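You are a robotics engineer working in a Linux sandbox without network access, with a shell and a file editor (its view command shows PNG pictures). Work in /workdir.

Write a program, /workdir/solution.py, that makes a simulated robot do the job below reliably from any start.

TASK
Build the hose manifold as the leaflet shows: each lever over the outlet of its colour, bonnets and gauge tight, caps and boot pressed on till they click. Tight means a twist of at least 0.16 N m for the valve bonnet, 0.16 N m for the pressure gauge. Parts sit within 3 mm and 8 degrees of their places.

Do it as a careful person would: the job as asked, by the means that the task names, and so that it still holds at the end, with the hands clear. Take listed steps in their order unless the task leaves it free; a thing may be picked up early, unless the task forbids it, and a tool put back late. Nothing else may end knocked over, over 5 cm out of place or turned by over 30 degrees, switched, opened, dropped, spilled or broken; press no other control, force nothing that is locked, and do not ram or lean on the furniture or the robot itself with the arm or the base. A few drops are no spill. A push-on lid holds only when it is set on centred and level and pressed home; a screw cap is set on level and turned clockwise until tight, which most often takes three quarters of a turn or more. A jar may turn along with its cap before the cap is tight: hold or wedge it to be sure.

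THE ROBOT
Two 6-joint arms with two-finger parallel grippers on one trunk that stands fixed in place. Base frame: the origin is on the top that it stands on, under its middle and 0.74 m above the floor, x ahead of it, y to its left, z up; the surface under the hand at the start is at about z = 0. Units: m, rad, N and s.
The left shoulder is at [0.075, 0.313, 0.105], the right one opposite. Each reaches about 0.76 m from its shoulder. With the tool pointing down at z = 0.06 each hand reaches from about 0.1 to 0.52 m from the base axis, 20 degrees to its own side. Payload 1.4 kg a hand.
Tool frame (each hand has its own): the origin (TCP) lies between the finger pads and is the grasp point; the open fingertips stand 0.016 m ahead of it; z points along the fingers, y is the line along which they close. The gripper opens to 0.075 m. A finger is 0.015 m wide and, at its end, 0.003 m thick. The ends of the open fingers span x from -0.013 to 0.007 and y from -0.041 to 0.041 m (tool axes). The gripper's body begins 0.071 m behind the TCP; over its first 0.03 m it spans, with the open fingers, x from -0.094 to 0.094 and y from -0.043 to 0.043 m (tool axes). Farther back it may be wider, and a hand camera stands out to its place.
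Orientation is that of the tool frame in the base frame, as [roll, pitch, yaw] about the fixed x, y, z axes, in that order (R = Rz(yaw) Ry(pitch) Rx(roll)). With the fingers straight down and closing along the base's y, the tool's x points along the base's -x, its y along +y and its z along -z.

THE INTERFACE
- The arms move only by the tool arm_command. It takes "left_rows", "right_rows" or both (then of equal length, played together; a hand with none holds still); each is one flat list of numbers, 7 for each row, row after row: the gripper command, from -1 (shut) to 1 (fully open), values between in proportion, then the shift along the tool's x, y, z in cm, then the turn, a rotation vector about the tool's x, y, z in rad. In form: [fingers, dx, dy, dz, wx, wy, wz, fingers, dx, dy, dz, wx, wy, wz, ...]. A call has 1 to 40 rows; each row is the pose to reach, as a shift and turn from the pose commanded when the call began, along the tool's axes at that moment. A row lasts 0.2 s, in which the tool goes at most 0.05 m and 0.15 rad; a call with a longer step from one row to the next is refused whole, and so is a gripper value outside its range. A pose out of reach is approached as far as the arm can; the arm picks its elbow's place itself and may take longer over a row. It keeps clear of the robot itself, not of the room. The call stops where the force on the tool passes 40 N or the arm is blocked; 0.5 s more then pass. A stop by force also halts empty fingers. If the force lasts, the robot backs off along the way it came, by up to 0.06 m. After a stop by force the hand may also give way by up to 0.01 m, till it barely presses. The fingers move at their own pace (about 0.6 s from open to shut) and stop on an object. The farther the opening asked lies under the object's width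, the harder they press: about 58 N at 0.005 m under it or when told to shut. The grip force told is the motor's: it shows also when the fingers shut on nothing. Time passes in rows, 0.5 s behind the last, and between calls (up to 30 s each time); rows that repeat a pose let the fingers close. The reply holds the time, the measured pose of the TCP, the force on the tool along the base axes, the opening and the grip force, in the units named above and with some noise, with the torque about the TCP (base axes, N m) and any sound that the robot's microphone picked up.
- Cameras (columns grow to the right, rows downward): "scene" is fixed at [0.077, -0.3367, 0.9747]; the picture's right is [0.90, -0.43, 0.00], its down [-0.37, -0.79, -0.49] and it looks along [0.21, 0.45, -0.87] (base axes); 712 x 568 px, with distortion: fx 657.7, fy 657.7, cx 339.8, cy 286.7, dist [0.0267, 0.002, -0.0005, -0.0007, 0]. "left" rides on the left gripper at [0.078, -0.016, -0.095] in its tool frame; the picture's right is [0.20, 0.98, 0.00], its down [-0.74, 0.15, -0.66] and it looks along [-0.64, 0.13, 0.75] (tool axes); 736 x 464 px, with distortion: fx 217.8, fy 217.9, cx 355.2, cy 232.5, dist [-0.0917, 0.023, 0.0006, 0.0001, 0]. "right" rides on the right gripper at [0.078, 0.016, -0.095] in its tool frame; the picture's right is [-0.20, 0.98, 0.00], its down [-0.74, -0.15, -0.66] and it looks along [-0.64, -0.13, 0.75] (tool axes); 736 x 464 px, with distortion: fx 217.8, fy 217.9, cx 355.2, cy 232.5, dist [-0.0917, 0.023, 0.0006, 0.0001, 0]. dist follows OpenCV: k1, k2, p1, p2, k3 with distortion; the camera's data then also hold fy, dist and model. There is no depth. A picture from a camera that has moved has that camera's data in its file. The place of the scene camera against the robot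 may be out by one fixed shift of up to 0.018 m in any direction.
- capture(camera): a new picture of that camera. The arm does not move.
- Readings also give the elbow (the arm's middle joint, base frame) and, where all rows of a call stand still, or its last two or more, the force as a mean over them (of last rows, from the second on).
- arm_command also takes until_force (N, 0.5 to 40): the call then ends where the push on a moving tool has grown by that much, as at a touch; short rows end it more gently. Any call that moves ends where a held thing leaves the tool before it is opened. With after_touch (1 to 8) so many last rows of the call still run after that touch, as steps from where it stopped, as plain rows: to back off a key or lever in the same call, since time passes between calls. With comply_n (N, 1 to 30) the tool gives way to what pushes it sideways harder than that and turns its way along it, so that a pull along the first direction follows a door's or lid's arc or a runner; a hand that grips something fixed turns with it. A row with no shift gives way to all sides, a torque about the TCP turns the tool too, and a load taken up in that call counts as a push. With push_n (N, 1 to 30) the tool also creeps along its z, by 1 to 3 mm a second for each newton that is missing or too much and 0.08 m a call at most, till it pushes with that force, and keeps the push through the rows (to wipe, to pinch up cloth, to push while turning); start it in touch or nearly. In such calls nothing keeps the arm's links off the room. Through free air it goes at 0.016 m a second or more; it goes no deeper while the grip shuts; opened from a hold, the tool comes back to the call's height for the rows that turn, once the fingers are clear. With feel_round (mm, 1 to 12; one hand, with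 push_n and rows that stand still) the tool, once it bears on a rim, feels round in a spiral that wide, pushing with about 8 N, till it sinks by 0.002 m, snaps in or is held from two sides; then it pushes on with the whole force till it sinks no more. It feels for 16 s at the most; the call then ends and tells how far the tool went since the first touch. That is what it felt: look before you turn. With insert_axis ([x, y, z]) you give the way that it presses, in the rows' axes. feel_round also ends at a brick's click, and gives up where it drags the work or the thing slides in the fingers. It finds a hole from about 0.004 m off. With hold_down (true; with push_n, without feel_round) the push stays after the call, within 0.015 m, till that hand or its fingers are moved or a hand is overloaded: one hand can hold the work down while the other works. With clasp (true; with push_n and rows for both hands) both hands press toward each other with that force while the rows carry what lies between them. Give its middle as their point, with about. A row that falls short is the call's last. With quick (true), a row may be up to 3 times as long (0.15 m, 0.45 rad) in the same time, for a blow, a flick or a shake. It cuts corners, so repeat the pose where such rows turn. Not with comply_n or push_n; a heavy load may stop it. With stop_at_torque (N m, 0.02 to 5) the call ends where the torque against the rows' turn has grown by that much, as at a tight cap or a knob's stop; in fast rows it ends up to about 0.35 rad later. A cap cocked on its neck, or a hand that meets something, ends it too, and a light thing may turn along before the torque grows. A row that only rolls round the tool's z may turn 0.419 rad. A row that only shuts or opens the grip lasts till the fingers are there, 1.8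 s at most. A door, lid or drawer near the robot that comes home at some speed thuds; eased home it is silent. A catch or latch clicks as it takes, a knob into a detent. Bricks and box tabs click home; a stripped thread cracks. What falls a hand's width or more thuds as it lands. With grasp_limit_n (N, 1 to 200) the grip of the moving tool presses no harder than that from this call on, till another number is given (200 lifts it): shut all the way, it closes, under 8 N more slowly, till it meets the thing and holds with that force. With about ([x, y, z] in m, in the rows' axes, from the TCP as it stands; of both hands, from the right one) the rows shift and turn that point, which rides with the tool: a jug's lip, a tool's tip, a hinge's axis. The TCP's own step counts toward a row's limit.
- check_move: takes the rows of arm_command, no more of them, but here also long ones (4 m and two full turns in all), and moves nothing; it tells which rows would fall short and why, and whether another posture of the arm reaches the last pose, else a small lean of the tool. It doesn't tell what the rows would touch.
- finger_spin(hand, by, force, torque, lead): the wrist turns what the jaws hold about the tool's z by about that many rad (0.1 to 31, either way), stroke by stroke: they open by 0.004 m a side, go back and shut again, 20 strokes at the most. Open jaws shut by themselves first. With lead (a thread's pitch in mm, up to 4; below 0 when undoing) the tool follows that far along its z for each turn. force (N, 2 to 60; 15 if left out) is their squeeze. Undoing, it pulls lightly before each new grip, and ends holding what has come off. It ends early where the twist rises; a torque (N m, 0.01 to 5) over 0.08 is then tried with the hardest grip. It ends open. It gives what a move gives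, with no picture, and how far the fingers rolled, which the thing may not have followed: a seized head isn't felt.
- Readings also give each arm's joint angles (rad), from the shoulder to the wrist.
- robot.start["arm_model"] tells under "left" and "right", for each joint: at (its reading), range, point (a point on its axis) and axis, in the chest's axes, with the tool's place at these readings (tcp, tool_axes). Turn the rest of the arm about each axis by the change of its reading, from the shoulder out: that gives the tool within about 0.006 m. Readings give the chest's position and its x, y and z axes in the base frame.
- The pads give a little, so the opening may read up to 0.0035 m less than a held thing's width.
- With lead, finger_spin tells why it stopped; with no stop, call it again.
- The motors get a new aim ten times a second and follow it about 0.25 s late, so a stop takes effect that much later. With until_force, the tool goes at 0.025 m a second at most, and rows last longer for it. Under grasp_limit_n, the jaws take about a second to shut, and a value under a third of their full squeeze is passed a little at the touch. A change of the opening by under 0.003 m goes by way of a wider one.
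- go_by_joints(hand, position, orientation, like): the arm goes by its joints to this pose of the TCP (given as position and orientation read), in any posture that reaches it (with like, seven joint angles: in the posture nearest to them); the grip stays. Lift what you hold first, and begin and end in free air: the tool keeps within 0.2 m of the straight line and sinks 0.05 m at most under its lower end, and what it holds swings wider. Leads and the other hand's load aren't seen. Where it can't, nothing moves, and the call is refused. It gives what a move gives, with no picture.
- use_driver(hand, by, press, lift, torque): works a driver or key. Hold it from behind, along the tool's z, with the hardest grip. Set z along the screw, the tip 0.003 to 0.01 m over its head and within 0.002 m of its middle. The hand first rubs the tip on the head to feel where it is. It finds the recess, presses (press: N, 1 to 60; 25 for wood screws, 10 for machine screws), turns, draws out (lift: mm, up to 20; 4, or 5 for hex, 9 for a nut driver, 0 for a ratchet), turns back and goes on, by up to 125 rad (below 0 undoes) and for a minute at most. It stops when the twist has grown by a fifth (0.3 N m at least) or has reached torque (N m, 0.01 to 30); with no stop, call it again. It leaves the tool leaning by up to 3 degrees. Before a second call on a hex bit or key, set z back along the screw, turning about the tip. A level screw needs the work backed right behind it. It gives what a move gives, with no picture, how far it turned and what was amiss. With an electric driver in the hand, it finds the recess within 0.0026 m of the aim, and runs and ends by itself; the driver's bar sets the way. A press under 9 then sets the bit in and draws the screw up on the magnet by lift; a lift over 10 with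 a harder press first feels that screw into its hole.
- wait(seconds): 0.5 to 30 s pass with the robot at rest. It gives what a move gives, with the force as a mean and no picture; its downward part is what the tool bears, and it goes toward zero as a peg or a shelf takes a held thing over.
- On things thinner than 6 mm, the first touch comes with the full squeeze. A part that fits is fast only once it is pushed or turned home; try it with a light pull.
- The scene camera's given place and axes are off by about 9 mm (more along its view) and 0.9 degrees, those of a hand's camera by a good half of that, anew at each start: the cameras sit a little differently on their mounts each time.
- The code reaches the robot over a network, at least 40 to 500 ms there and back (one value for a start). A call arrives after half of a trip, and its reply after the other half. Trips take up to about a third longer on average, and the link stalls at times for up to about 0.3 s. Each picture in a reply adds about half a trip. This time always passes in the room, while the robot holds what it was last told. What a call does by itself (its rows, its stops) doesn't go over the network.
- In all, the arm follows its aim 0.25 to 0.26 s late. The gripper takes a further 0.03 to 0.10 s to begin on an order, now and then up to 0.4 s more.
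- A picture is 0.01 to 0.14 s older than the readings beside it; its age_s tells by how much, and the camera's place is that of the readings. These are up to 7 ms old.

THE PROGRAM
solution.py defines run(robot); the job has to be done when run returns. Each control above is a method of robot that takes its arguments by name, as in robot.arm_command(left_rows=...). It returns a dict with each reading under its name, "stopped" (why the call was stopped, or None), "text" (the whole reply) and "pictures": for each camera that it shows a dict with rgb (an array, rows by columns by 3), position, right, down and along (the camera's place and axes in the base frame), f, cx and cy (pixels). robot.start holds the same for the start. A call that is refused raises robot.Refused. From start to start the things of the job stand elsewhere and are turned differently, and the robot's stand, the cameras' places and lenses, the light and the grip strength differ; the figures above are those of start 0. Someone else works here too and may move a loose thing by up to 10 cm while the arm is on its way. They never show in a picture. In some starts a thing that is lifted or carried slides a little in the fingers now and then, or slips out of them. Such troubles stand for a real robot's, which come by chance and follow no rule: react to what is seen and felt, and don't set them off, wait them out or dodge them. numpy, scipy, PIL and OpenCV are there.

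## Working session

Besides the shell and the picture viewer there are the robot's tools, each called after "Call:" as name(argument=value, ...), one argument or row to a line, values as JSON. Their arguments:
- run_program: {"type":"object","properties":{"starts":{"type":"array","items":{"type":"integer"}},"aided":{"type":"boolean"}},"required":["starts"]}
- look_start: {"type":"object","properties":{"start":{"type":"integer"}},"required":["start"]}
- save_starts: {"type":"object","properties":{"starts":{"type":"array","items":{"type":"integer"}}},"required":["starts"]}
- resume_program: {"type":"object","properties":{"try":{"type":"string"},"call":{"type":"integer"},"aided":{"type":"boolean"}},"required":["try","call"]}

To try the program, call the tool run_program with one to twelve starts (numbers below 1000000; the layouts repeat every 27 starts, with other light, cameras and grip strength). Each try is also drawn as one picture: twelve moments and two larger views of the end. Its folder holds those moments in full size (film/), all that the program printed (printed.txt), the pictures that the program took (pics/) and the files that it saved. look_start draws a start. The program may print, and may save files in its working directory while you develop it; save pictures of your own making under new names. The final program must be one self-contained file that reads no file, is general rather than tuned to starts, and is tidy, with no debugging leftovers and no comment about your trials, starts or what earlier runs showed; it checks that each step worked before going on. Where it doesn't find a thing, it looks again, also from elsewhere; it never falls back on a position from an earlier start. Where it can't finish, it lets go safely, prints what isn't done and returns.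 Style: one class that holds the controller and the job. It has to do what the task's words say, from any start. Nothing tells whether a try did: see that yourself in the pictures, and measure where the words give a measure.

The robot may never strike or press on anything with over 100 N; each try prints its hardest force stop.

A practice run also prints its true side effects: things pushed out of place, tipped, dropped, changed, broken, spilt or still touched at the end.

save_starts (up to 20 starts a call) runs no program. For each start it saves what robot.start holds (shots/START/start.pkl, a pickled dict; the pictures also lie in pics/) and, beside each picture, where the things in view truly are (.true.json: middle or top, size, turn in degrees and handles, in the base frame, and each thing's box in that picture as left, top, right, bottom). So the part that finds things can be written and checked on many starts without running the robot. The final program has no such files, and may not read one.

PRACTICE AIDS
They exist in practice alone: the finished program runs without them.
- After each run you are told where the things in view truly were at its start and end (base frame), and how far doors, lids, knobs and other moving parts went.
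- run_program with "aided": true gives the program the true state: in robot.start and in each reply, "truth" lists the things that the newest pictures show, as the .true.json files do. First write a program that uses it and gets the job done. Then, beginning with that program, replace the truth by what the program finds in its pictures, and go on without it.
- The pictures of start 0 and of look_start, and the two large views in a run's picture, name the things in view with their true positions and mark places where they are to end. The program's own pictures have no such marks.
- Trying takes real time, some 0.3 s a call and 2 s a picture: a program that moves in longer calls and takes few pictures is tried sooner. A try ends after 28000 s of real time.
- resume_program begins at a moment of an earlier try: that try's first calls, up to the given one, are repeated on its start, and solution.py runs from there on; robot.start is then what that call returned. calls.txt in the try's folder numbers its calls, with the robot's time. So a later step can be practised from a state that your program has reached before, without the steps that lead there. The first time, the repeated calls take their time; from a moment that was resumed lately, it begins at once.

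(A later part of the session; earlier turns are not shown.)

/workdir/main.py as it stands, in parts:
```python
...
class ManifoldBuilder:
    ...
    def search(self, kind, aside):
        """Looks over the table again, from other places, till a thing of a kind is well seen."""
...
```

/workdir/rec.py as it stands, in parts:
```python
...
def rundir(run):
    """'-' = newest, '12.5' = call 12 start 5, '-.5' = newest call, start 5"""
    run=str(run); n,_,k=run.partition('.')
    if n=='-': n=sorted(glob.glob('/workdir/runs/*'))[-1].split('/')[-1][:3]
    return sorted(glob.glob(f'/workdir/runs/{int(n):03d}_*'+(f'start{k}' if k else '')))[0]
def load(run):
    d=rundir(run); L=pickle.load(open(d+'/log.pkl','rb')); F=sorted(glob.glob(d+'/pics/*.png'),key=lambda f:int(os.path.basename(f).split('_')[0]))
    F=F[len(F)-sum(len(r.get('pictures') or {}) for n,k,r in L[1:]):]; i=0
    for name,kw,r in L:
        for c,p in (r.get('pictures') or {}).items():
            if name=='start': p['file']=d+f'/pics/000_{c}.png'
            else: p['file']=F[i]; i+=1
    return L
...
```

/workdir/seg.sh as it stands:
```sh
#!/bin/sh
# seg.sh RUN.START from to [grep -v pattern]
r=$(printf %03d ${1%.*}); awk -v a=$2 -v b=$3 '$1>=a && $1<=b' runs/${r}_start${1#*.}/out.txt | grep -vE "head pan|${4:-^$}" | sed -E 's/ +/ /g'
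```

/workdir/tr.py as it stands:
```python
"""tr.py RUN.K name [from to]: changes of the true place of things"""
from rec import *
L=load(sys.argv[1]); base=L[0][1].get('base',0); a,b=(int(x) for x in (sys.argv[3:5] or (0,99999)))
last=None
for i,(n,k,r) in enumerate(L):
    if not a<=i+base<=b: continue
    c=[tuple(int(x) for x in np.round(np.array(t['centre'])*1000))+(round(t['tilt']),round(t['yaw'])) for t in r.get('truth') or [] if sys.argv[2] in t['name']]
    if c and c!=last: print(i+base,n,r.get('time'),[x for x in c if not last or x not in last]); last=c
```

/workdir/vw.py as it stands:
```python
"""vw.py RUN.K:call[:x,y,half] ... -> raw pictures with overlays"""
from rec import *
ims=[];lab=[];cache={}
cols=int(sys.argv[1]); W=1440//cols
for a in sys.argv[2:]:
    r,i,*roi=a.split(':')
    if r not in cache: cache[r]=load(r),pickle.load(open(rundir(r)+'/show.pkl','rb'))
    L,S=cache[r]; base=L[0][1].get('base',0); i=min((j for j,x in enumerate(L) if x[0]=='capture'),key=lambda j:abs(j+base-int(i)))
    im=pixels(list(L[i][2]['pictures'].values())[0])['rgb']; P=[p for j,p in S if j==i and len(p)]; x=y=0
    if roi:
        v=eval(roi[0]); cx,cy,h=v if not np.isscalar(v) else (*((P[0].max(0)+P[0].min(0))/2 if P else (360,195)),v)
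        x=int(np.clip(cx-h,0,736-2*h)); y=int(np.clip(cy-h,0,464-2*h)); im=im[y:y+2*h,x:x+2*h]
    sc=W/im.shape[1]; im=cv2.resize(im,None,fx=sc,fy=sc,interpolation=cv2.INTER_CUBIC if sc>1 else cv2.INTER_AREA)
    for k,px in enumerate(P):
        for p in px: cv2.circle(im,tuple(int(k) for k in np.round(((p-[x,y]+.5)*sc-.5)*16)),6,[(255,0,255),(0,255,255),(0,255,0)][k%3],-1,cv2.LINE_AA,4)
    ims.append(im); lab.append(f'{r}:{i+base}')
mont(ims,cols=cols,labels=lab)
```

```bash
cd /workdir; ./seg.sh 38.93 765 806 "check |touch " | cut -c1-130 | head -40; echo; ./seg.sh 38.98 740 800 "check |steer|touch " | cut -c1-130 | head -32; python3 tr.py 38.98 collar 755 790 | cut -c1-150 | head -14
```

```text
766 steer 2 [0.2 0.3 0.9]
767 peck collar 111 1 (0, 0) [0.1 -0.7 0.5] lag [42.9]
771 steer 3 [0.0 0.3 -0.9]
772 peck collar 111 2 (1, 0) [1.3 -0.5 -0.8] lag [35.8]
777 steer 4 [0.3 0.2 0.3]
778 peck collar 111 3 (-1, 0) [-1.6 0.2 -10.8] lag [10.6]
779 held 0.39 [5.1 0.2 1.5] axis [72.9 -0.4]
779 station 0.57 [-0.9 -0.4 -0.0]
786 steer 7 [0.6 0.5 -0.1]
787 peck collar 90 0 (0, 0) [-1.3 0.1 -3.2] lag [35.3]
789 held 0.32 [5.1 0.1 1.5] axis [92.2 2.1]
789 station 0.47 [0.7 0.4 0.0]
796 steer 7 [1.4 0.6 0.6]
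797 peck collar 90 1 (0, 0) [-2.0 -0.1 -3.1] lag [34.7]
805 steer 7 [2.3 -0.1 1.0]
806 peck collar 90 2 (1, 0) [-1.9 -0.6 -3.0] lag [30.5]

741 look2 [2.0 0.9 0.0] 0.67 depth z 2.9
746 TOUCH left 3.2 r 0.51 [0.4 1.3 0.2]
747 width 0.0257 [3.8 0.0 1.4]
749 held 0.62 [3.2 -0.2 1.1] axis [-4.9 19.4]
751 held 0.66 [3.2 -0.1 1.0] axis [4.2 -2.3]
751 station 0.63 [-0.0 -0.9 0.0]
755 held 0.62 [3.2 -0.2 1.1] axis [9.5 -2.5]
755 station 0.56 [-0.2 -0.3 0.0]
757 peck collar 111 0 (0, 0) [-0.9 -0.2 -7.2] lag [26.2]
758 held 0.58 [3.2 -0.3 1.1] axis [41.3 -27.3]
758 station 0.55 [-0.9 1.2 -0.0]
766 peck collar 90 0 (0, 0) [-0.9 0.1 -2.9] lag [37.4]
768 held 0.38 [3.3 -0.3 1.1] axis [46.1 -43.0]
768 station 0.56 [1.0 -1.0 0.0]
776 peck collar 90 1 (0, 0) [-1.2 0.3 -3.2] lag [37.2]
778 pull 9.6 [3.7, -3.0, -0.1]
787 peck collar 90 2 (1, 0) [-0.9 0.6 -3.2] lag [36.5]
795 peck collar 90 3 (-1, 0) [-1.0 0.8 -3.1] lag [37.7]
755 capture None [(358, 69, 118, 2, -44), (579, -207, 5, 0, 173), (384, -7, 5, 0, -25)]
756 arm_command 1246.6 [(360, 68, 118, 1, -44)]
757 arm_command 1248.0 [(359, 68, 106, 3, -44)]
758 capture None [(359, 68, 103, 4, -44)]
759 arm_command 1249.2 [(358, 69, 97, 5, -44)]
760 arm_command 1250.2 [(359, 70, 97, 5, -44)]
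766 arm_command 1256.6 [(359, 70, 89, 6, -44)]
767 arm_command 1257.6 [(359, 70, 96, 5, -44)]
768 capture None [(359, 70, 97, 5, -44)]
770 arm_command 1259.8 [(359, 69, 97, 5, -44)]
773 arm_command 1262.7 [(360, 69, 97, 5, -44)]
776 arm_command 1266.1 [(359, 69, 89, 6, -44)]
777 arm_command 1267.1 [(359, 70, 94, 5, -44)]
778 arm_command 1268.0 [(359, 69, 104, 4, -44)]
```

```bash
cd /workdir; cat > s4.py <<'E'
import sys,glob,re,collections,numpy as np
np.set_printoptions(precision=1,suppress=True,linewidth=200)
C=collections.defaultdict(list); P=collections.defaultdict(list)
for r in sys.argv[1:]:
  for f in glob.glob(f'runs/{int(r):03d}_start*/out.txt'):
    for l in open(f):
        m=re.search(r'CHECK (?:\w+ )?(\w+) ([-\d.]+) \[(\S+) (\S+) (\S+)\]',l)
        if m and float(m[2])>0.45: C[m[1]].append((float(m[2]),float(m[5])))
        m=re.search(r'peck (?:\w+ )?(\w+) (\d+) (\d+) .*\[(\S+) (\S+) (\S+)\] lag',l)
        if m: P[m[1],m[2]].append(float(m[6]))
for k,v in C.items(): v=np.array(v); print(k,len(v),'score',np.sort(v[:,0])[:4]*100,'z',np.sort(v[:,1])[:3],np.median(v[:,1]),np.sort(v[:,1])[-5:])
for k,v in sorted(P.items()): print(k,len(v),dict(sorted(collections.Counter(int(np.floor(x+.5)) for x in v).items())))
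E
python3 s4.py 38; ./seg.sh 38.105 1030 1090 "check |touch |steer" | cut -c1-140 | head -40;  ./seg.sh 38.87 1305 1345 "check |touch |steer" | cut -c1-140
```

```text
plug 29 score [80. 83. 83. 83.] z [-2.2 -1.5 -1.4] -0.3 [1.2 1.2 1.3 1.3 1.7]
ring 27 score [68. 73. 74. 74.] z [-1.8 -1.3 -0.8] 0.6 [2.  2.1 3.  5.3 6.8]
bonnet 27 score [91. 94. 95. 98.] z [-0.2 -0.2 -0.1] 0.7 [1.1 1.1 1.2 1.4 1.4]
gauge 8 score [ 86.  98. 102. 103.] z [-1.9 -0.2  0.2] 0.95 [0.9 1.  1.  2.8 2.9]
boot 8 score [66. 83. 96. 97.] z [-1.7 -1.2 -0.9] -0.3 [-0.6  0.  -0.   0.8  5.5]
collar 26 score [91. 94. 95. 96.] z [-0.8 -0.7 -0.7] 0.2 [0.6 0.7 0.8 0.8 1.8]
lever 35 score [78. 80. 84. 84.] z [-1.5 -1.4 -1.4] -0.3 [0.4 0.6 0.6 0.6 0.7]
cap 27 score [59. 77. 79. 81.] z [-1.4 -1.  -0.9] -0.1 [0.4 0.5 0.5 0.9 1. ]
('bonnet', '72') 44 {-5: 1, -4: 17, -3: 16, -2: 7, -1: 2, 0: 1}
('bonnet', '93') 30 {-10: 4, -9: 4, -8: 9, -7: 6, -6: 3, -5: 1, -4: 1, -1: 1, 3: 1}
('boot', '106') 18 {-13: 1, -10: 3, -9: 2, -8: 1, -7: 1, -4: 1, -2: 2, 0: 6, 1: 1}
('cap', '120') 30 {-10: 6, -9: 12, -8: 8, -7: 1, -3: 1, -2: 1, 1: 1}
('collar', '111') 38 {-14: 1, -12: 2, -11: 3, -10: 12, -9: 5, -8: 3, -7: 2, -4: 2, -3: 1, -2: 2, -1: 1, 0: 1, 1: 2, 2: 1}
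('collar', '90') 59 {-5: 10, -4: 16, -3: 29, -2: 4}
('gauge', '79') 12 {-5: 1, -4: 1, -3: 2, -2: 4, 0: 3, 1: 1}
('lever', '111') 36 {-11: 2, -10: 6, -9: 4, -8: 8, -7: 1, -6: 4, -5: 3, -3: 1, -2: 3, 6: 1, 7: 1, 9: 1, 12: 1}
('lever', '120') 27 {-12: 1, -11: 1, -10: 9, -9: 7, -8: 6, -7: 1, -5: 1, -2: 1}
('plug', '72') 31 {-12: 1, -11: 1, -10: 4, -9: 8, -8: 7, -7: 3, -6: 4, -5: 1, 5: 1, 12: 1}
('ring', '111') 42 {-13: 1, -12: 3, -11: 6, -10: 7, -9: 6, -8: 2, -7: 1, -6: 1, -2: 2, -1: 4, 0: 5, 1: 2, 10: 1, 11: 1}
('ring', '90') 28 {-15: 1, -11: 3, -10: 8, -9: 9, -8: 5, -5: 2}
1036 peck cap 120 0 (0, 0) [3.4 -1.3 -2.7] lag [40.2]
1038 pull 6.4 [-0.2, -0.2, -3.9]
1040 held 0.74 [3.3 -0.2 -1.4] axis [-17.2 -1.5]
1040 station 0.64 [0.0 -0.2 -0.0]
1048 peck cap 120 1 (0, 0) [8.2 -3.6 1.0] lag [40.7]
1057 peck cap 120 2 (1, 0) [14.9 -9.0 -8.8] lag [20.7]
1058 press 8 [455.1 94.6 106.4] [0.4, 0.0, 7.3]
1060 press 13 [455.7 94.6 105.1] [-10.4, 5.7, 7.2]
1062 press 18 [457.6 94.0 104.1] [2.9, -0.7, 20.0]
1064 press 23 [457.3 93.7 102.5] [-2.6, 1.2, 20.6]
1066 >> stopped in row 6 (left hand): the force on the tool passed its limit at 40 N (the readings are from after the stop); the commanded p
1066 press 28 [464.4 89.7 84.3] [4.5, -2.1, 4.9]
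1067 TROUBLE the cap did not click
1068 put down cap [140.0 620.0 0.0] 0 [0.0 0.0 1000.0]
1072 held 0.32 [2.4 -0.3 0.9] axis [-4.8 -4.5]
1081 station 0.43 [-0.4 1.7 -0.0]
1081 CHECK cap 0.38 [0.0 0.1 8.0] heading 0.0 0.30 0.38
1081 TRUTH cap [0.149, 0.607, 0.007] -140 0 [0.0, 0.013]
1083 station 0.48 [-0.3 0.2 -0.0]
1083 CHECK cap 0.38 [-0.0 -0.0 11.5] heading 0.0 0.32 0.38
1083 TRUTH cap [0.149, 0.607, 0.007] -140 0 [0.0, 0.013]
1085 station 0.37 [-0.4 -1.6 -0.0]
1085 CHECK cap 0.21 [-0.0 0.0 -4.8] heading 0.0 0.21 0.11
1085 TRUTH cap [0.149, 0.607, 0.007] -140 0 [0.0, 0.013]
1085 pick cap left [139.8 616.1 5.1] yaw 0 tilt 10 skew 0 room 56 direct
1087 look1 [-2.5 -8.1 -0.0] 0.90
1089 look2 [0.8 -1.1 0.0] 0.83 depth z -0.4
1305 held 0.62 [1.2 0.7 1.1] axis [-35.8 3.3]
1305 station 0.59 [2.8 -1.9 0.0]
1315 pull 10.5 [9.1, -1.3, 2.6]
1317 held 0.59 [1.2 0.8 1.1] axis [-41.6 8.6]
1317 station 0.76 [-1.1 0.8 0.0]
1321 peck collar 111 0 (0, 0) [3.7 -0.7 0.2] lag [28.3]
1323 held 0.54 [0.3 0.8 2.1] axis [-31.6 -1.7]
1323 station 0.55 [1.6 -0.1 0.0]
1331 peck collar 111 1 (0, 0) [7.0 -0.2 2.1] lag [54.2]
1333 >> stopped in row 2 (left hand): the force on the tool passed its limit at 40 N (the readings are from after the stop); the commanded p
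1333 pull 0.9 [6.9, -1.2, 2.7]
1342 peck collar 111 2 (1, 0) [0.3 0.7 -4.5] lag [45.4]
```

```bash
cd /workdir; export OMP_NUM_THREADS=1 OPENBLAS_NUM_THREADS=1; cat > qq.py <<'E'
"""qq.py RUN.K from to: joints, force by call"""
from rec import *
L=load(sys.argv[1]); base=L[0][1].get('base',0); h=sys.argv[4] if len(sys.argv)>4 else 'left'
for i in range(int(sys.argv[2]),int(sys.argv[3])+1):
    n,k,r=L[i-base]
    if h+'_position' in r: print(i,n[:3],len(k.get(h+'_rows',[]))//7,(np.array(r[h+'_position'])*1000).round(1),np.degrees(np.array(r[h+'_joint angles'])[[0,1,3,4,5,6]]).round(1),r[h+'_wrist_force'],r['stopped'] and r['stopped'][:30])
E
./seg.sh 38.105 1015 1036 "check " | cut -c1-140; python3 qq.py 38.105 1022 1057;  python3 tr.py 38.105 cap 1020 1060 | cut -c1-150 | head -24
```

```text
1015 width 0.018 [1.8 0.0 1.2]
1017 held 0.79 [1.5 0.3 1.0] axis [8.2 -4.8]
1019 held 0.76 [1.5 0.2 1.0] axis [-34.3 11.8]
1019 station 0.63 [0.3 0.8 -0.0]
1026 steer 7 [0.6 -0.6 4.4]
1028 held 0.76 [1.4 0.2 1.0] axis [-5.0 -5.8]
1028 station 0.68 [0.4 0.4 -0.0]
1035 steer 7 [-2.3 1.0 2.8]
1036 peck cap 120 0 (0, 0) [3.4 -1.3 -2.7] lag [40.2]
1022 arm 2 [447.6  99.8 143.1] [27.  42.8 40.4 86.3 88.8 -1.6] [-1.3, -0.9, -4.1] None
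1023 arm 2 [447.8  99.6 147.7] [27.1 42.3 40.2 86.2 88.9 -1.6] [9.0, -4.5, 2.2] None
1024 arm 2 [446.9 100.3 144.3] [27.  42.3 41.  86.  88.8 -1.6] [-1.0, -0.5, 1.8] None
1025 arm 2 [446.9 100.4 144.6] [27.  42.3 40.9 86.  88.9 -1.6] [-3.0, 1.4, -1.6] None
1026 arm 2 [444.2 101.5 140.7] [27.  42.3 41.8 86.1 88.8 -1.6] [4.7, -2.8, 2.4] None
1027 arm 2 [445.3 100.9 142.6] [27.1 42.3 41.4 86.2 88.9 -1.6] [-0.3, 0.2, -2.3] None
1029 arm 2 [445.7 101.3 142.1] [27.1 42.3 41.5 86.1 89.2 -1.6] [-3.6, 1.9, -2.9] None
1030 arm 2 [446.5 100.7 144. ] [27.1 42.2 41.1 86.  89.1 -1.6] [-9.1, 4.3, -5.5] None
1031 arm 2 [448.7 100.  137.8] [27.  43.3 40.7 85.9 89.1 -1.6] [-10.4, 5.1, -5.9] None
1032 arm 2 [449.1  99.6 139.8] [27.  43.4 40.1 86.3 89.  -1.6] [6.3, -3.6, 1.7] None
1033 arm 2 [448.4  99.9 142.1] [27.  43.  40.3 86.2 89.  -1.6] [7.2, -3.2, 1.1] None
1034 arm 2 [448.3  99.6 141.3] [27.1 43.  40.4 86.1 89.  -1.6] [2.6, -2.3, 0.0] None
1035 arm 2 [447.2 100.5 139.3] [27.1 43.  41.  86.1 89.  -1.6] [-2.6, 1.5, -1.4] None
1036 arm 4 [448.5 100.  135.4] [27.  43.5 41.  85.8 89.  -1.6] [-16.3, 8.2, -3.1] None
1037 arm 2 [448.7  99.9 138.3] [27.  43.4 40.5 86.1 89.1 -1.6] [-1.2, 0.9, -3.7] None
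1038 arm 2 [450.3  98.9 144.8] [27.1 43.  39.7 86.1 89.1 -1.6] [-0.2, -0.2, -3.9] None
1039 arm 1 [450.7  98.7 144.8] [27.1 42.9 39.8 85.9 89.1 -1.6] [-2.4, 0.7, -2.0] None
1041 arm 2 [452.6  98.5 139.4] [27.1 43.9 39.3 85.9 89.2 -1.6] [-0.1, -0.7, 2.0] None
1042 arm 2 [452.1  98.6 139.8] [27.  43.8 39.3 86.  89.1 -1.6] [-1.3, 1.1, -2.1] None
1043 arm 2 [452.2  98.5 139.4] [27.  43.9 39.3 86.  89.1 -1.6] [5.6, -2.9, 2.6] None
1044 arm 2 [451.   98.6 138.3] [27.1 43.8 39.7 86.  89.1 -1.6] [-1.9, 1.0, -3.0] None
1045 arm 2 [450.9  98.9 139. ] [27.1 43.8 39.6 86.2 89.1 -1.6] [3.6, -0.8, -1.9] None
1046 arm 2 [451.1  98.5 138.7] [27.  43.9 39.6 86.  89.1 -1.6] [7.2, -3.6, 3.8] None
1047 arm 2 [450.7  98.9 139.1] [27.1 43.8 39.6 86.1 89.1 -1.6] [-0.6, 0.1, -2.4] None
1048 arm 4 [455.2  97.  137.3] [27.  44.5 38.8 85.6 89.1 -1.6] [-9.3, 4.6, 2.3] None
1049 arm 2 [458.9  94.9 146. ] [27.  44.4 36.9 85.8 89.1 -1.6] [0.6, -1.1, -0.5] None
1050 arm 2 [457.4  95.1 142.4] [27.  44.4 37.7 85.6 89.  -1.6] [-4.2, 1.8, -0.9] None
1051 arm 2 [457.4  95.2 141.9] [27.  44.6 37.5 85.9 89.  -1.6] [2.9, -0.8, 2.1] None
1052 arm 2 [457.4  95.4 141.9] [27.  44.6 37.6 85.8 89.  -1.6] [-1.8, -0.1, -1.7] None
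1053 arm 2 [457.4  95.6 141.9] [27.  44.6 37.6 85.8 89.  -1.6] [-2.2, 0.7, -1.5] None
1054 arm 2 [457.4  95.4 141.9] [27.  44.6 37.6 85.8 88.9 -1.6] [-2.6, 0.3, -1.8] None
1055 arm 2 [457.4  95.5 141.9] [27.  44.6 37.6 85.8 88.9 -1.6] [-1.1, 2.1, -2.0] None
1056 arm 2 [456.7  94.5 142.1] [27.  44.6 37.6 85.8 88.5 -1.6] [-1.8, -0.3, -1.7] None
1057 arm 4 [460.3  92.3 129.1] [27.  46.5 37.2 85.4 88.5 -1.6] [-4.9, 2.4, -1.3] None
1020 arm_command 1745.0 [(452, 103, 130, 1, 123)]
1022 arm_command 1747.2 [(452, 103, 131, 1, 123)]
1023 arm_command 1748.2 [(451, 103, 135, 2, 123)]
1024 arm_command 1749.5 [(450, 104, 133, 1, 123)]
1026 arm_command 1751.7 [(448, 105, 129, 0, 123)]
1027 arm_command 1752.8 [(449, 104, 130, 1, 123)]
1029 arm_command 1754.3 [(449, 105, 131, 1, 123)]
1030 arm_command 1755.4 [(450, 104, 133, 1, 123)]
1031 arm_command 1756.6 [(452, 103, 127, 1, 123)]
1032 arm_command 1757.7 [(453, 103, 127, 1, 123)]
1033 arm_command 1758.8 [(452, 103, 129, 1, 123)]
1035 arm_command 1761.0 [(451, 104, 128, 1, 123)]
1036 arm_command 1762.5 [(452, 103, 125, 1, 123)]
1037 arm_command 1763.6 [(452, 103, 126, 1, 123)]
1038 arm_command 1764.7 [(454, 102, 132, 2, 123)]
1039 arm_command 1765.5 [(454, 102, 133, 2, 123)]
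1041 arm_command 1767.1 [(456, 102, 128, 2, 123)]
1043 arm_command 1769.3 [(456, 102, 128, 1, 123)]
1044 arm_command 1770.4 [(455, 102, 127, 1, 123)]
1048 arm_command 1775.2 [(458, 100, 127, 2, 123)]
1049 arm_command 1776.3 [(462, 98, 133, 3, 123)]
1050 arm_command 1777.5 [(461, 99, 131, 3, 123)]
1051 arm_command 1778.6 [(461, 99, 130, 3, 123)]
1054 arm_command 1781.8 [(461, 98, 130, 3, 123)]
```

```bash
cd /workdir; export OMP_NUM_THREADS=1 OPENBLAS_NUM_THREADS=1; python3 qq.py 38.87 1306 1334 | awk 'NR%3==1'; cat > s5.py <<'E'
"""steer failures vs wrist joint"""
from rec import *
import re
R=[]
for d in glob.glob(f'runs/{int(sys.argv[1]):03d}_start*'):
    L=pickle.load(open(d+'/log.pkl','rb'))
    for l in open(d+'/out.txt'):
        m=re.match(r'(\d+)\s+steer (\d+) \[(\S+) (\S+) (\S+)\]',l)
        if m:
            n,k,r=L[int(m[1])]
            if n!='arm_command': continue
            h='left' if 'left_rows' in k else 'right'
            R.append((np.degrees(r[h+'_joint angles'][4]),int(m[2]),np.hypot(float(m[3]),float(m[4])),abs(float(m[5]))))
R=np.array(R)
for a,b in ((-90,60),(60,75),(75,80),(80,82),(82,84),(84,85),(85,86),(86,90)):
    S=R[(R[:,0]>=a)&(R[:,0]<b)]
    if len(S): print(a,b,len(S),'tries %.1f'%S[:,1].mean(),'7: %.2f'%(S[:,1]==7).mean(),'miss>2: %.2f'%(S[:,2]>2).mean())
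E
python3 s5.py 38
```

```text
1306 arm 2 [546.6 249.3 140.2] [ 5.8 47.7 33.2 79.  89.5 -0.2] [5.6, -1.5, 0.4] None
1309 arm 2 [543.  248.2 146.7] [ 5.7 47.  32.8 79.9 88.7 -0.2] [4.3, -0.7, 2.3] None
1312 arm 2 [546.7 248.  146.7] [ 5.6 46.  34.9 77.6 88.6 -0.2] [-5.2, -0.6, -4.1] None
1315 arm 2 [542.1 245.7 142.1] [ 6.5 46.7 34.5 79.  90.4  0.6] [9.1, -1.3, 2.6] None
1319 arm 2 [545.4 247.8 128.4] [ 6.5 49.2 33.1 79.4 91.1  0.6] [-8.8, 0.7, -2.8] None
1322 arm 2 [548.6 246.8 131.7] [ 6.5 50.  30.7 80.2 91.1  0.7] [-1.7, 0.4, -3.2] None
1326 arm 2 [547.  247.4 130.3] [ 6.5 50.6 29.9 81.1 91.2  0.6] [-3.4, 0.3, -0.1] None
1329 arm 2 [547.8 246.8 146.6] [ 6.6 49.9 27.5 82.1 91.3  0.7] [-3.2, -0.3, -0.8] None
1332 arm 2 [551.8 247.4 132.3] [ 6.5 52.1 26.7 82.  91.3  0.6] [-14.2, 1.7, -4.8] None
-90 60 276 tries 2.9 7: 0.09 miss>2: 0.02
60 75 459 tries 1.8 7: 0.08 miss>2: 0.00
75 80 239 tries 2.5 7: 0.15 miss>2: 0.02
80 82 56 tries 2.6 7: 0.12 miss>2: 0.05
82 84 88 tries 2.9 7: 0.18 miss>2: 0.05
84 85 26 tries 3.2 7: 0.15 miss>2: 0.04
85 86 33 tries 4.2 7: 0.27 miss>2: 0.03
86 90 31 tries 3.8 7: 0.32 miss>2: 0.19
```

```bash
cd /workdir; export OMP_NUM_THREADS=1 OPENBLAS_NUM_THREADS=1; cat > lg.py <<'E'
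"""lg.py RUN.K from to: commanded change and reached change of joints (deg)"""
from rec import *
np.set_printoptions(precision=1,suppress=True,linewidth=200,sign=' ',floatmode='fixed')
L=load(sys.argv[1]); G=pickle.load(open(rundir(sys.argv[1])+'/lags.pkl','rb')); base=L[0][1].get('base',0)
I=[i+base for i,x in enumerate(L) if x[0]=='arm_command']
for i,g in zip(I,G):
    if int(sys.argv[2])<=i<=int(sys.argv[3]): print(i,'cmd',np.degrees(g[3]-g[2]),'got',np.degrees(g[4]-g[2]))
E
python3 lg.py 38.87 1296 1333; ./seg.sh 38.87 1296 1333 "check " | grep steer; grep -n ">>" runs/038_start87/out.txt | cut -c1-120 | tail -12
```

```text
1297 cmd [ 0.0  1.7  0.0 -0.3  0.0  0.0] got [-0.1  0.4 -0.2 -0.1 -0.1 -0.1]
1298 cmd [ 0.0  2.6  0.0  0.0  0.0  0.0] got [ 0.0  0.9  0.1 -0.0 -0.0  0.1]
1299 cmd [ 0.0  2.6  0.0  0.0  0.0  0.0] got [-0.0  0.5 -0.5  0.4 -0.0 -0.0]
1300 cmd [ 0.0  0.0  0.0  0.0  0.0  0.0] got [-0.0 -0.1 -0.2  0.2  0.0 -0.0]
1301 cmd [ 0.0  0.0  0.0  0.0  0.0  0.0] got [ 0.0 -0.0  0.0 -0.0  0.1  0.0]
1302 cmd [ -0.2   2.6 -10.3   8.5  -0.1  -0.2] got [-0.2  1.5 -9.7  8.1 -0.1 -0.1]
1304 cmd [-43.2  -9.9  -3.4  10.4   1.2  -0.0] got [-43.5  -7.6  -4.9  12.3   1.0  -0.2]
1306 cmd [ 0.0 -2.6 -0.0 -0.0 -1.9 -0.0] got [-0.1 -0.6 -0.2  0.1 -1.0 -0.1]
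1307 cmd [ 0.0 -1.9 -0.0 -0.0 -1.2  0.0] got [ 0.0 -0.1  0.1 -0.0 -0.3 -0.1]
1308 cmd [ 0.0 -2.1 -0.0 -0.0 -0.3  0.0] got [-0.1  0.1 -1.1  0.4 -0.4 -0.0]
1309 cmd [ 0.0 -0.0 -0.0  0.2 -0.2  0.0] got [ 0.0 -0.7  0.7  0.5 -0.1  0.0]
1310 cmd [ 0.0  1.5 -0.0 -1.3 -0.0  0.0] got [-0.0  0.1  2.7 -1.9  0.0  0.0]
1311 cmd [ 0.0 -2.6 -0.0 -1.2 -0.0  0.0] got [-0.0 -0.3 -0.8 -0.1 -0.0 -0.0]
1312 cmd [ 0.0 -2.1 -0.0 -0.0 -0.2  0.0] got [-0.0 -0.9  0.3 -0.3 -0.1  0.0]
1313 cmd [ 1.2  1.0 -0.6  0.7  2.6  1.2] got [ 1.0  2.1 -0.6  1.5  1.8  0.8]
1314 cmd [ 0.0 -1.8 -0.0 -0.0  0.0 -0.0] got [-0.0 -0.2  0.5 -0.3 -0.0 -0.0]
1315 cmd [ 0.0 -2.7 -0.0 -0.0  0.0 -0.0] got [-0.1 -1.2 -0.3  0.3 -0.1 -0.1]
1316 cmd [ 0.0 -0.0 -0.0 -0.0  0.0 -0.0] got [ 0.0 -0.1  0.2 -0.1 -0.0  0.0]
1318 cmd [ 0.0  2.3 -0.0 -1.2  1.4 -0.0] got [-0.1  1.6 -1.2 -0.1  0.3 -0.1]
1319 cmd [ 0.0  1.5 -0.0  0.3  0.3 -0.0] got [ 0.0  1.1 -0.6  0.8  0.5 -0.0]
1320 cmd [ 0.0 -1.9 -0.0 -0.0 -0.1 -0.0] got [ 0.0  0.1 -1.0  0.6 -0.0 -0.0]
1321 cmd [ 0.0  2.9 -0.0 -0.0  0.0 -0.0] got [ 0.0  1.3 -1.7  0.3  0.0  0.0]
1322 cmd [ 0.0 -2.1 -0.0 -0.0  0.0 -0.0] got [ 0.0 -0.4  0.3 -0.1  0.0  0.1]
1324 cmd [ 0.0 -1.6 -0.0  1.2  0.1 -0.0] got [ 0.1  0.1 -0.3  0.7  0.2 -0.0]
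1325 cmd [ 0.0 -0.0 -0.0  0.1  0.2 -0.0] got [-0.1 -0.2 -0.2  0.2 -0.0 -0.0]
1326 cmd [ 0.0  1.5 -0.0 -0.0 -0.2 -0.0] got [ 0.0  0.8 -0.4  0.0 -0.1  0.0]
1327 cmd [ 0.0 -1.8 -0.0  0.2  0.0 -0.0] got [ 0.0 -0.2 -0.3  1.0  0.1  0.0]
1328 cmd [ 0.0 -0.0 -0.0 -1.2  0.0 -0.0] got [ 0.0  0.3  0.4 -0.9  0.0 -0.0]
1329 cmd [ 0.0 -1.9 -0.0  0.0  0.1 -0.0] got [ 0.0 -0.8 -2.6  1.0  0.0  0.0]
1330 cmd [ 0.0  2.7 -0.0  1.2  0.1 -0.0] got [-0.0  2.4 -0.9 -0.0  0.0 -0.0]
1331 cmd [ 0.0  2.7 -0.0 -0.0  0.0 -0.0] got [-0.1 -0.4  0.7 -0.7 -0.0 -0.0]
1332 cmd [ 0.0 -1.9 -0.0 -0.0  0.0 -0.0] got [-0.0  0.2 -0.6  0.6  0.0  0.0]
1333 cmd [ 0.0 -2.7 -0.0 -0.0  0.0 -0.0] got [-0.0  0.3 -0.8  0.1 -0.0 -0.1]
1297 steer 1 [-0.3 -0.3 -0.4]
1312 steer 7 [-0.6 -0.4 -1.4]
1320 steer 3 [-0.1 0.1 1.0]
1330 steer 7 [-5.9 0.6 2.4]
236:423    >> heard: thud
237:423    >> stopped in row 10 (left hand): the held thing left the tool; the commanded pose is now the measured one
294:548    >> stopped in row 21 (left hand): the torque grew by the amount asked; the commanded pose is now the measured
348:642    >> stopped in row 24 (left hand): the torque grew by the amount asked; the commanded pose is now the measured
400:760    >> stopped in row 22 (left hand): the torque grew by the amount asked; the commanded pose is now the measured
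782:1333    >> stopped in row 2 (left hand): the force on the tool passed its limit at 40 N (the readings are from after
1007:1687    >> heard: snap
1033:1719    >> heard: snap
1056:1748    >> heard: snap
```

```bash
cd /workdir; export OMP_NUM_THREADS=1 OPENBLAS_NUM_THREADS=1; python3 - <<'E'
from rec import *
L=load('38.87'); print(L[1310][2]['text']); print(L[1333][2]['text'][:400])
for i in (1302,1304,1306,1307,1308,1309,1310,1311,1312): print(i,L[i][2]['time'],L[i][2]['right_position'],L[i][2]['left_elbow'],L[i][2]['right_elbow'],L[i][2]['right_wrist_force'])
E
python3 lg.py 38.87 1333 1350; python3 vw.py 2 38.87:1305 38.87:1317
```

```text
time: 2252.9
left_position: [0.5444, 0.2481, 0.1344]
left_orientation: [-3.121, 0.339, 3.04]
left_wrist_force: [-6.3, 0.7, -2.9]
left_torque: [0.04, 0.06, -0.03]
left_width: 0.0256
left_gripper_force: 59.5
left_joint angles: [0.099, 0.822, 0.0, 0.618, 1.361, 1.548, -0.003]
left_elbow: [0.2721, 0.2792, 0.285]
right_position: [0.2777, -0.4779, 0.1849]
right_orientation: [3.14, 0.287, 2.464]
right_wrist_force: [-0.1, -0.2, -0.5]
right_torque: [0.02, 0.0, 0.01]
right_width: 0.0749
right_gripper_force: 0.0
right_joint angles: [-0.686, -0.037, 0.0, 1.613, 1.281, 1.566, -0.009]
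right_elbow: [0.068, -0.3061, 0.3689]
left joints allow a turn about the tool's z of: [2.094, -2.094]
chest position: [0.0003, -0.0, 0.105]
chest axes: [[1.0, 0.0, 0.0], [0.0, 1.0, 0.0], [0.0, 0.0, 1.0]]
time: 2278.7
left_position: [0.5534, 0.2474, 0.1332]
left_orientation: [3.123, 0.342, 3.04]
left_wrist_force: [6.9, -1.2, 2.7]
left_torque: [-0.17, -0.93, -0.01]
left_width: 0.0256
left_gripper_force: 58.6
left_joint angles: [0.113, 0.915, 0.0, 0.452, 1.433, 1.593, 0.01]
left_elbow: [0.288, 0.2741, 0.2659]
right_position: [0.2778, -0.4778, 0.1848]
right_orientation: [3.14, 0.286, 2.464]
right_wris
1302 2240.8 [0.2777, -0.4778, 0.1849] [0.2161, 0.1189, 0.2519] [0.068, -0.3061, 0.3689] [-0.1, 0.1, -1.0]
1304 2246.8 [0.2777, -0.4778, 0.1849] [0.277, 0.2779, 0.2799] [0.068, -0.3061, 0.3689] [-1.4, -0.1, 0.3]
1306 2248.3 [0.2777, -0.4778, 0.1849] [0.2738, 0.2779, 0.2831] [0.068, -0.3061, 0.3689] [-1.0, 0.9, -0.8]
1307 2249.5 [0.2777, -0.4778, 0.1849] [0.2738, 0.2779, 0.2831] [0.068, -0.3061, 0.3689] [0.2, 0.2, -0.7]
1308 2250.7 [0.2777, -0.4779, 0.1849] [0.274, 0.2791, 0.2829] [0.068, -0.3061, 0.3689] [-0.2, 0.4, 0.2]
1309 2251.8 [0.2777, -0.4779, 0.1849] [0.2721, 0.2792, 0.285] [0.068, -0.3061, 0.3689] [0.6, 0.1, -0.4]
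1310 2252.9 [0.2777, -0.4779, 0.1849] [0.2721, 0.2792, 0.285] [0.068, -0.3061, 0.3689] [-0.1, -0.2, -0.5]
1311 2254.0 [0.2777, -0.4779, 0.1849] [0.2718, 0.2791, 0.2859] [0.068, -0.3061, 0.3689] [1.6, 0.8, -0.1]
1312 2255.1 [0.2777, -0.4779, 0.1849] [0.269, 0.2789, 0.2888] [0.068, -0.3061, 0.3689] [-0.3, 0.4, 0.6]
1333 cmd [ 0.0 -2.7 -0.0 -0.0  0.0 -0.0] got [-0.0  0.3 -0.8  0.1 -0.0 -0.1]
1334 cmd [ 0.0 -0.0 -0.0 -0.0  0.0 -0.0] got [-0.0  0.0  0.1 -0.0 -0.0 -0.0]
1335 cmd [ 0.0 -2.0 -0.0  2.6 -0.5 -0.0] got [-0.0 -2.8  0.8  0.1 -0.4 -0.0]
1336 cmd [ 0.0  2.9 -0.0  2.3 -0.1 -0.0] got [ 0.0  0.5  1.2  0.3 -0.2  0.0]
1337 cmd [ 0.0  2.2 -0.0  1.7  0.1 -0.0] got [ 0.1  0.7  1.3  0.3  0.1  0.1]
1338 cmd [ 0.0 -1.9 -0.0 -0.5  0.1 -0.0] got [-0.0 -2.0  1.3 -0.8  0.0 -0.1]
1339 cmd [ 0.0  2.0 -0.0 -0.5  0.0 -0.0] got [-0.0 -0.3  2.5 -2.2  0.0 -0.0]
1340 cmd [ 0.0 -1.6 -0.0  0.1  0.0 -0.0] got [-0.0 -2.0  2.1 -0.6 -0.0 -0.0]
1341 cmd [ 0.0  1.8 -0.0 -1.3  0.0 -0.0] got [-0.0  0.0  1.3 -1.4  0.0  0.0]
1342 cmd [ 0.0  2.8 -0.0 -0.0  0.0 -0.0] got [-0.0  0.2  1.2 -0.8 -0.0 -0.0]
1343 cmd [ 0.0 -2.7 -0.0 -0.0  0.0 -0.0] got [ 0.0 -1.9  0.5 -0.2  0.0  0.0]
1344 cmd [ 0.0  1.8 -0.0  0.1 -0.2 -0.0] got [ 0.1 -0.2  1.1 -0.3 -0.1 -0.0]
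1345 cmd [ 0.0  1.7 -0.0 -0.4  0.1 -0.0] got [-0.0  0.3  0.1 -0.8  0.1  0.0]
1346 cmd [ 0.0 -1.6 -0.0  0.3  0.0 -0.0] got [ 0.0 -0.4  0.2  0.1  0.0  0.0]
1347 cmd [ 0.0 -0.0 -0.0  0.1  0.0 -0.0] got [-0.0 -0.0  0.3 -0.1 -0.0 -0.0]
1348 cmd [ 0.0  2.9 -0.0 -0.0  0.0 -0.0] got [-0.0  0.5  0.8 -0.6 -0.1  0.0]
1349 cmd [ 0.0 -2.6 -0.0 -0.0  0.0 -0.0] got [ 0.1 -1.7  0.1  0.2  0.0 -0.0]
1350 cmd [ 0.0  2.0 -0.0 -1.6  0.2 -0.0] got [-0.0  0.2  0.3 -1.6  0.2 -0.0]
```

View /workdir/v/a.png

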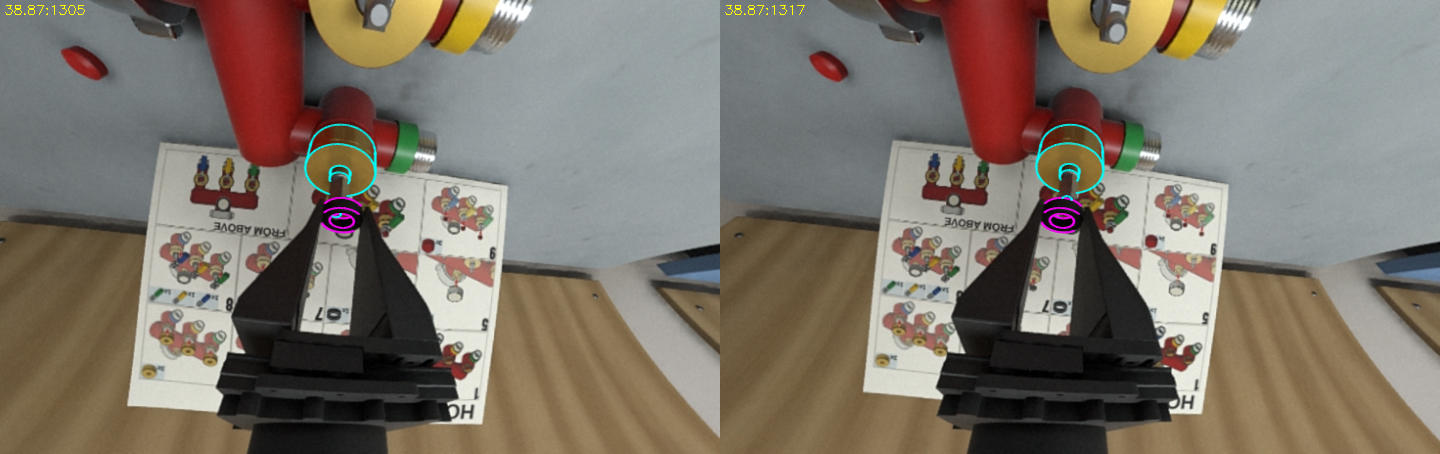

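```bash
cd /workdir; export OMP_NUM_THREADS=1 OPENBLAS_NUM_THREADS=1; cat > s6.py <<'E'
from rec import *
for d in sorted(glob.glob(f'runs/{int(sys.argv[1]):03d}_start*')):
    G=pickle.load(open(d+'/lags.pkl','rb')); R=np.degrees([(g[2][2],g[4][2]-g[2][2],g[2][3],g[2][1],i/57.3) for i,g in enumerate(G) if abs(g[3][2]-g[2][2])<1e-4 and len(g[5])==2 and g[0]==1])
    print(d[5:],*['%d-%d: %d %.2f |'%(a,b,len(S),S[:,1].std()) for a,b in ((0,30),(30,40),(40,50),(50,70),(70,180)) for S in [R[(R[:,0]>=a)&(R[:,0]<b)]] if len(S)])
    if d.endswith('87'):
        S=R[R[:,0]<45]; 
        for k in range(0,len(S),12): print('   ',S[k:k+12].mean(0).round(0),S[k:k+12,1].std().round(2))
E
python3 s6.py 38
```

```text
038_start102 30-40: 4 0.13 | 40-50: 6 0.26 | 50-70: 17 0.07 | 70-180: 41 0.12 |
038_start105 30-40: 15 0.55 | 40-50: 55 0.35 | 50-70: 24 0.19 | 70-180: 47 0.10 |
038_start86 40-50: 7 0.15 | 50-70: 18 0.19 | 70-180: 36 0.13 |
038_start87 0-30: 7 1.25 | 30-40: 16 0.80 | 40-50: 30 0.31 | 50-70: 6 0.11 | 70-180: 81 0.14 |
    [ 41.   0.  64.  52. 544.] 0.51
    [  37.    1.   76.   45. 1099.] 0.67
    [  31.   -1.   64.   62. 1124.] 1.16
038_start88 70-180: 7 0.12 |
038_start89 0-30: 2 0.30 | 30-40: 2 0.05 | 40-50: 23 0.23 | 50-70: 24 0.15 | 70-180: 63 0.12 |
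038_start91 0-30: 13 1.36 | 30-40: 6 0.66 | 40-50: 25 0.25 | 50-70: 24 0.09 | 70-180: 56 0.08 |
038_start93 40-50: 22 0.25 | 50-70: 3 0.08 | 70-180: 81 0.10 |
038_start94 40-50: 31 0.26 | 50-70: 24 0.08 | 70-180: 33 0.12 |
038_start98 30-40: 7 0.39 | 40-50: 8 0.14 | 50-70: 13 0.10 | 70-180: 42 0.13 |
```

```bash
cd /workdir; export OMP_NUM_THREADS=1 OPENBLAS_NUM_THREADS=1; grep -E "lever|TROUBLE|look" runs/038_start89/out.txt | grep -A14 -B6 "lever slipped" | grep -v "CHECK\|TRUTH\|peck" | cut -c1-140; python3 - <<'E'
from rec import *
L=load('38.89'); seen=set()
for i,(n,k,r) in enumerate(L):
    for t in r.get('truth') or []:
        if 'lever' in t['name'] and (t['tilt']>90 or i==0):
            key=(round(t['centre'][2],3),round(t['tilt']/5))
            if key not in seen and len(seen)<8: seen.add(key); print(i,{a:b for a,b in t.items() if a!='box'})
E
```

```text
980 == checkpoint lever_blue
980 ===== green lever green t=1644 real=2016
987 pick green lever left [160.3 36.1 7.5] yaw -64 tilt 10 skew 0 room 9 direct
989    look1 [0.4 -0.8 0.0] 0.58
991    look2 [0.8 0.4 0.0] 0.62 depth z -1.7
1000 TROUBLE the green lever slipped out of the fingers
1018 search green lever
1059 pick green lever left [235.7 -75.5 7.5] yaw -17 tilt 10 skew 0 room 21 direct
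1062    look1 [0.2 -0.4 0.0] 0.77
1064    look2 [2.1 0.1 0.0] 0.61 depth z 1.3
0 {'name': 'valve lever', 'centre': [0.151, 0.018, 0.008], 'size': [0.023, 0.102, 0.016], 'yaw': 136.0, 'tilt': 0, 'foot_top_z': [0.0, 0.016]}
1000 {'name': 'valve lever', 'centre': [0.245, -0.099, 0.008], 'size': [0.023, 0.102, 0.016], 'yaw': 8.0, 'tilt': 180, 'foot_top_z': [0.0, 0.016]}
1072 {'name': 'valve lever', 'centre': [0.246, -0.102, 0.039], 'size': [0.023, 0.102, 0.016], 'yaw': 9.0, 'tilt': 179, 'foot_top_z': [0.031, 0.048]}
1074 {'name': 'valve lever', 'centre': [0.398, 0.366, 0.137], 'size': [0.023, 0.102, 0.016], 'yaw': 90.0, 'tilt': 176, 'foot_top_z': [0.125, 0.148]}
1076 {'name': 'valve lever', 'centre': [0.402, 0.365, 0.133], 'size': [0.023, 0.102, 0.016], 'yaw': 90.0, 'tilt': 176, 'foot_top_z': [0.121, 0.145]}
1077 {'name': 'valve lever', 'centre': [0.402, 0.364, 0.132], 'size': [0.023, 0.102, 0.016], 'yaw': 90.0, 'tilt': 176, 'foot_top_z': [0.12, 0.144]}
1079 {'name': 'valve lever', 'centre': [0.402, 0.364, 0.13], 'size': [0.023, 0.102, 0.016], 'yaw': 90.0, 'tilt': 176, 'foot_top_z': [0.119, 0.142]}
1084 {'name': 'valve lever', 'centre': [0.402, 0.364, 0.118], 'size': [0.023, 0.102, 0.016], 'yaw': 90.0, 'tilt': 178, 'foot_top_z': [0.108, 0.127]}
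```

```bash
cd /workdir; export OMP_NUM_THREADS=1 OPENBLAS_NUM_THREADS=1; python3 vw.py 3 "38.89:989:(360,170,90)" "38.89:991:(360,120,120)" "38.89:997:(360,120,120)" "38.89:1062:(360,170,90)" "38.89:1064:(360,120,120)" "38.89:1072:(360,120,120)"; ./seg.sh 38.89 991 1002 "steer|touch " | cut -c1-120; python3 qq.py 38.89 995 1000
```

```text
991 look2 [0.8 0.4 0.0] 0.62 depth z -1.7
996 TOUCH left 0.9 r 0.31 [0.3 1.3 -0.2]
997 width 0.022 [2.8 0.0 1.4]
999 held 0.55 [3.7 1.1 1.7] axis [-29.3 -2.4]
1000 >> stopped in row 14 (left hand): the held thing left the tool; the commanded pose is now the measured one
1000 TROUBLE the green lever slipped out of the fingers
995 arm 3 [118.  -21.8  21.1] [ 82.2  14.7 111.1  46.4  82.9 -51.6] [-0.4, 5.2, 4.5] None
996 arm 1 [118.1 -22.   21.6] [ 82.2  14.6 111.1  46.4  83.  -51.6] [0.3, -1.9, 1.0] None
997 arm 4 [118.2 -22.3  21.6] [ 82.2  14.6 111.1  46.4  83.  -51.6] [-0.2, -1.6, 0.7] None
998 arm 5 [119.8 -22.5  52.7] [ 82.   12.2 106.6  52.8  83.1 -51.7] [-0.2, 0.1, -4.7] None
1000 arm 34 [259.9  18.3 164.3] [ 56.4  14.5  78.2  76.7  84.  -40. ] [3.7, -4.2, 2.2] stopped in row 14 (left hand):
```

View /workdir/v/a.png

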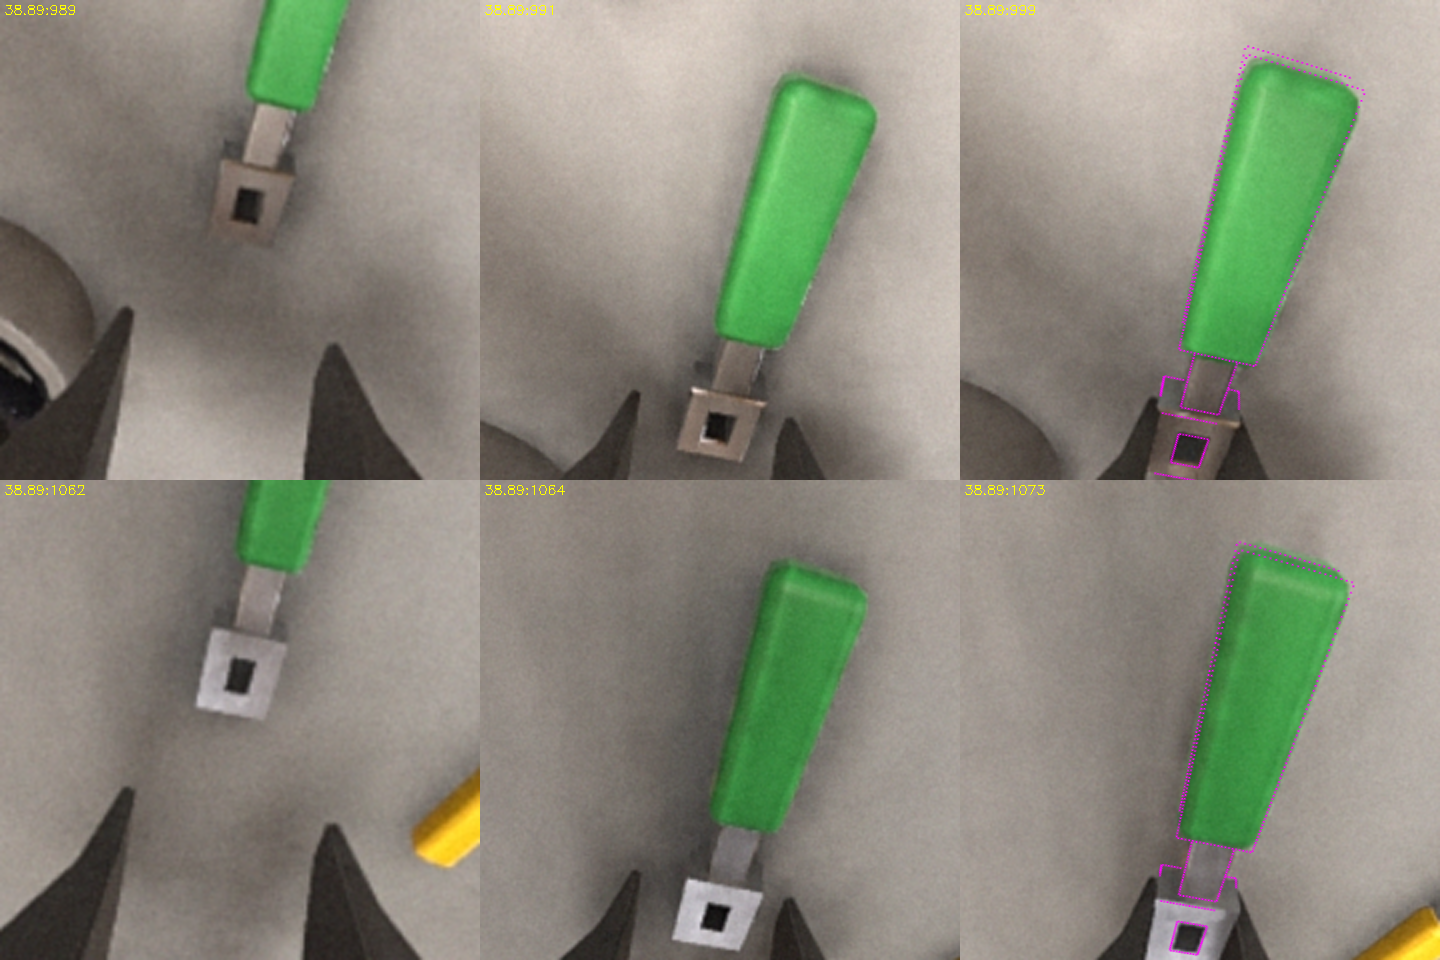

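```bash
cd /workdir; export OMP_NUM_THREADS=1 OPENBLAS_NUM_THREADS=1; cat > s7.py <<'E'
from rec import *
import re
n=0
for d in sorted(sum((glob.glob(f'runs/{int(r):03d}_start*') for r in sys.argv[1:]),[])):
    if not os.path.exists(d+'/out.txt'): continue
    T=open(d+'/out.txt').read(); n+=len(re.findall(r'\n\d+ +width 0\.0',T)); L=None
    for m in re.finditer(r'\n(\d+) TROUBLE the (?:\w+ )?(\w+) slipped',T):
        L=L or pickle.load(open(d+'/log.pkl','rb')); i=int(m[1])-L[0][1].get('base',0); h='left' if 'left_rows' in L[i][1] else 'right'; p=np.array(L[i][2][h+'_position'])
        S=[t for x in L[i+1:i+40] for t in x[2].get('truth') or [] if m[2] in t['name'] and t['centre'][2]<0.06]
        t=min(S[::-1],key=lambda t:np.linalg.norm(t['centre'][:2]-p[:2])) if S else None
        print(d[5:],m[1],m[2],'z %.0f'%(p[2]*1000),t and (t['tilt'],'%.0f mm'%(1000*np.linalg.norm(t['centre'][:2]-p[:2]))))
print(n,'grips')
E
python3 s7.py 28 29 30 31 32 33 34 35 36 37 38
```

```text
031_start1 183 plug z 107 (0, '13 mm')
031_start2 422 bonnet z 175 (0, '6 mm')
035_start40 291 bonnet z 66 (0, '11 mm')
035_start40 310 bonnet z 174 (0, '84 mm')
035_start40 965 gauge z 70 None
035_start50 1816 gauge z 86 None
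036_start55 457 lever z 158 (0, '80 mm')
036_start61 181 bonnet z 74 (0, '23 mm')
036_start64 416 lever z 165 (0, '8 mm')
036_start75 71 plug z 111 (0, '16 mm')
036_start75 543 lever z 166 None
038_start87 423 bonnet z 98 (0, '15 mm')
038_start89 1000 lever z 164 (180, '118 mm')
038_start94 210 plug z 107 (0, '9 mm')
568 grips
```

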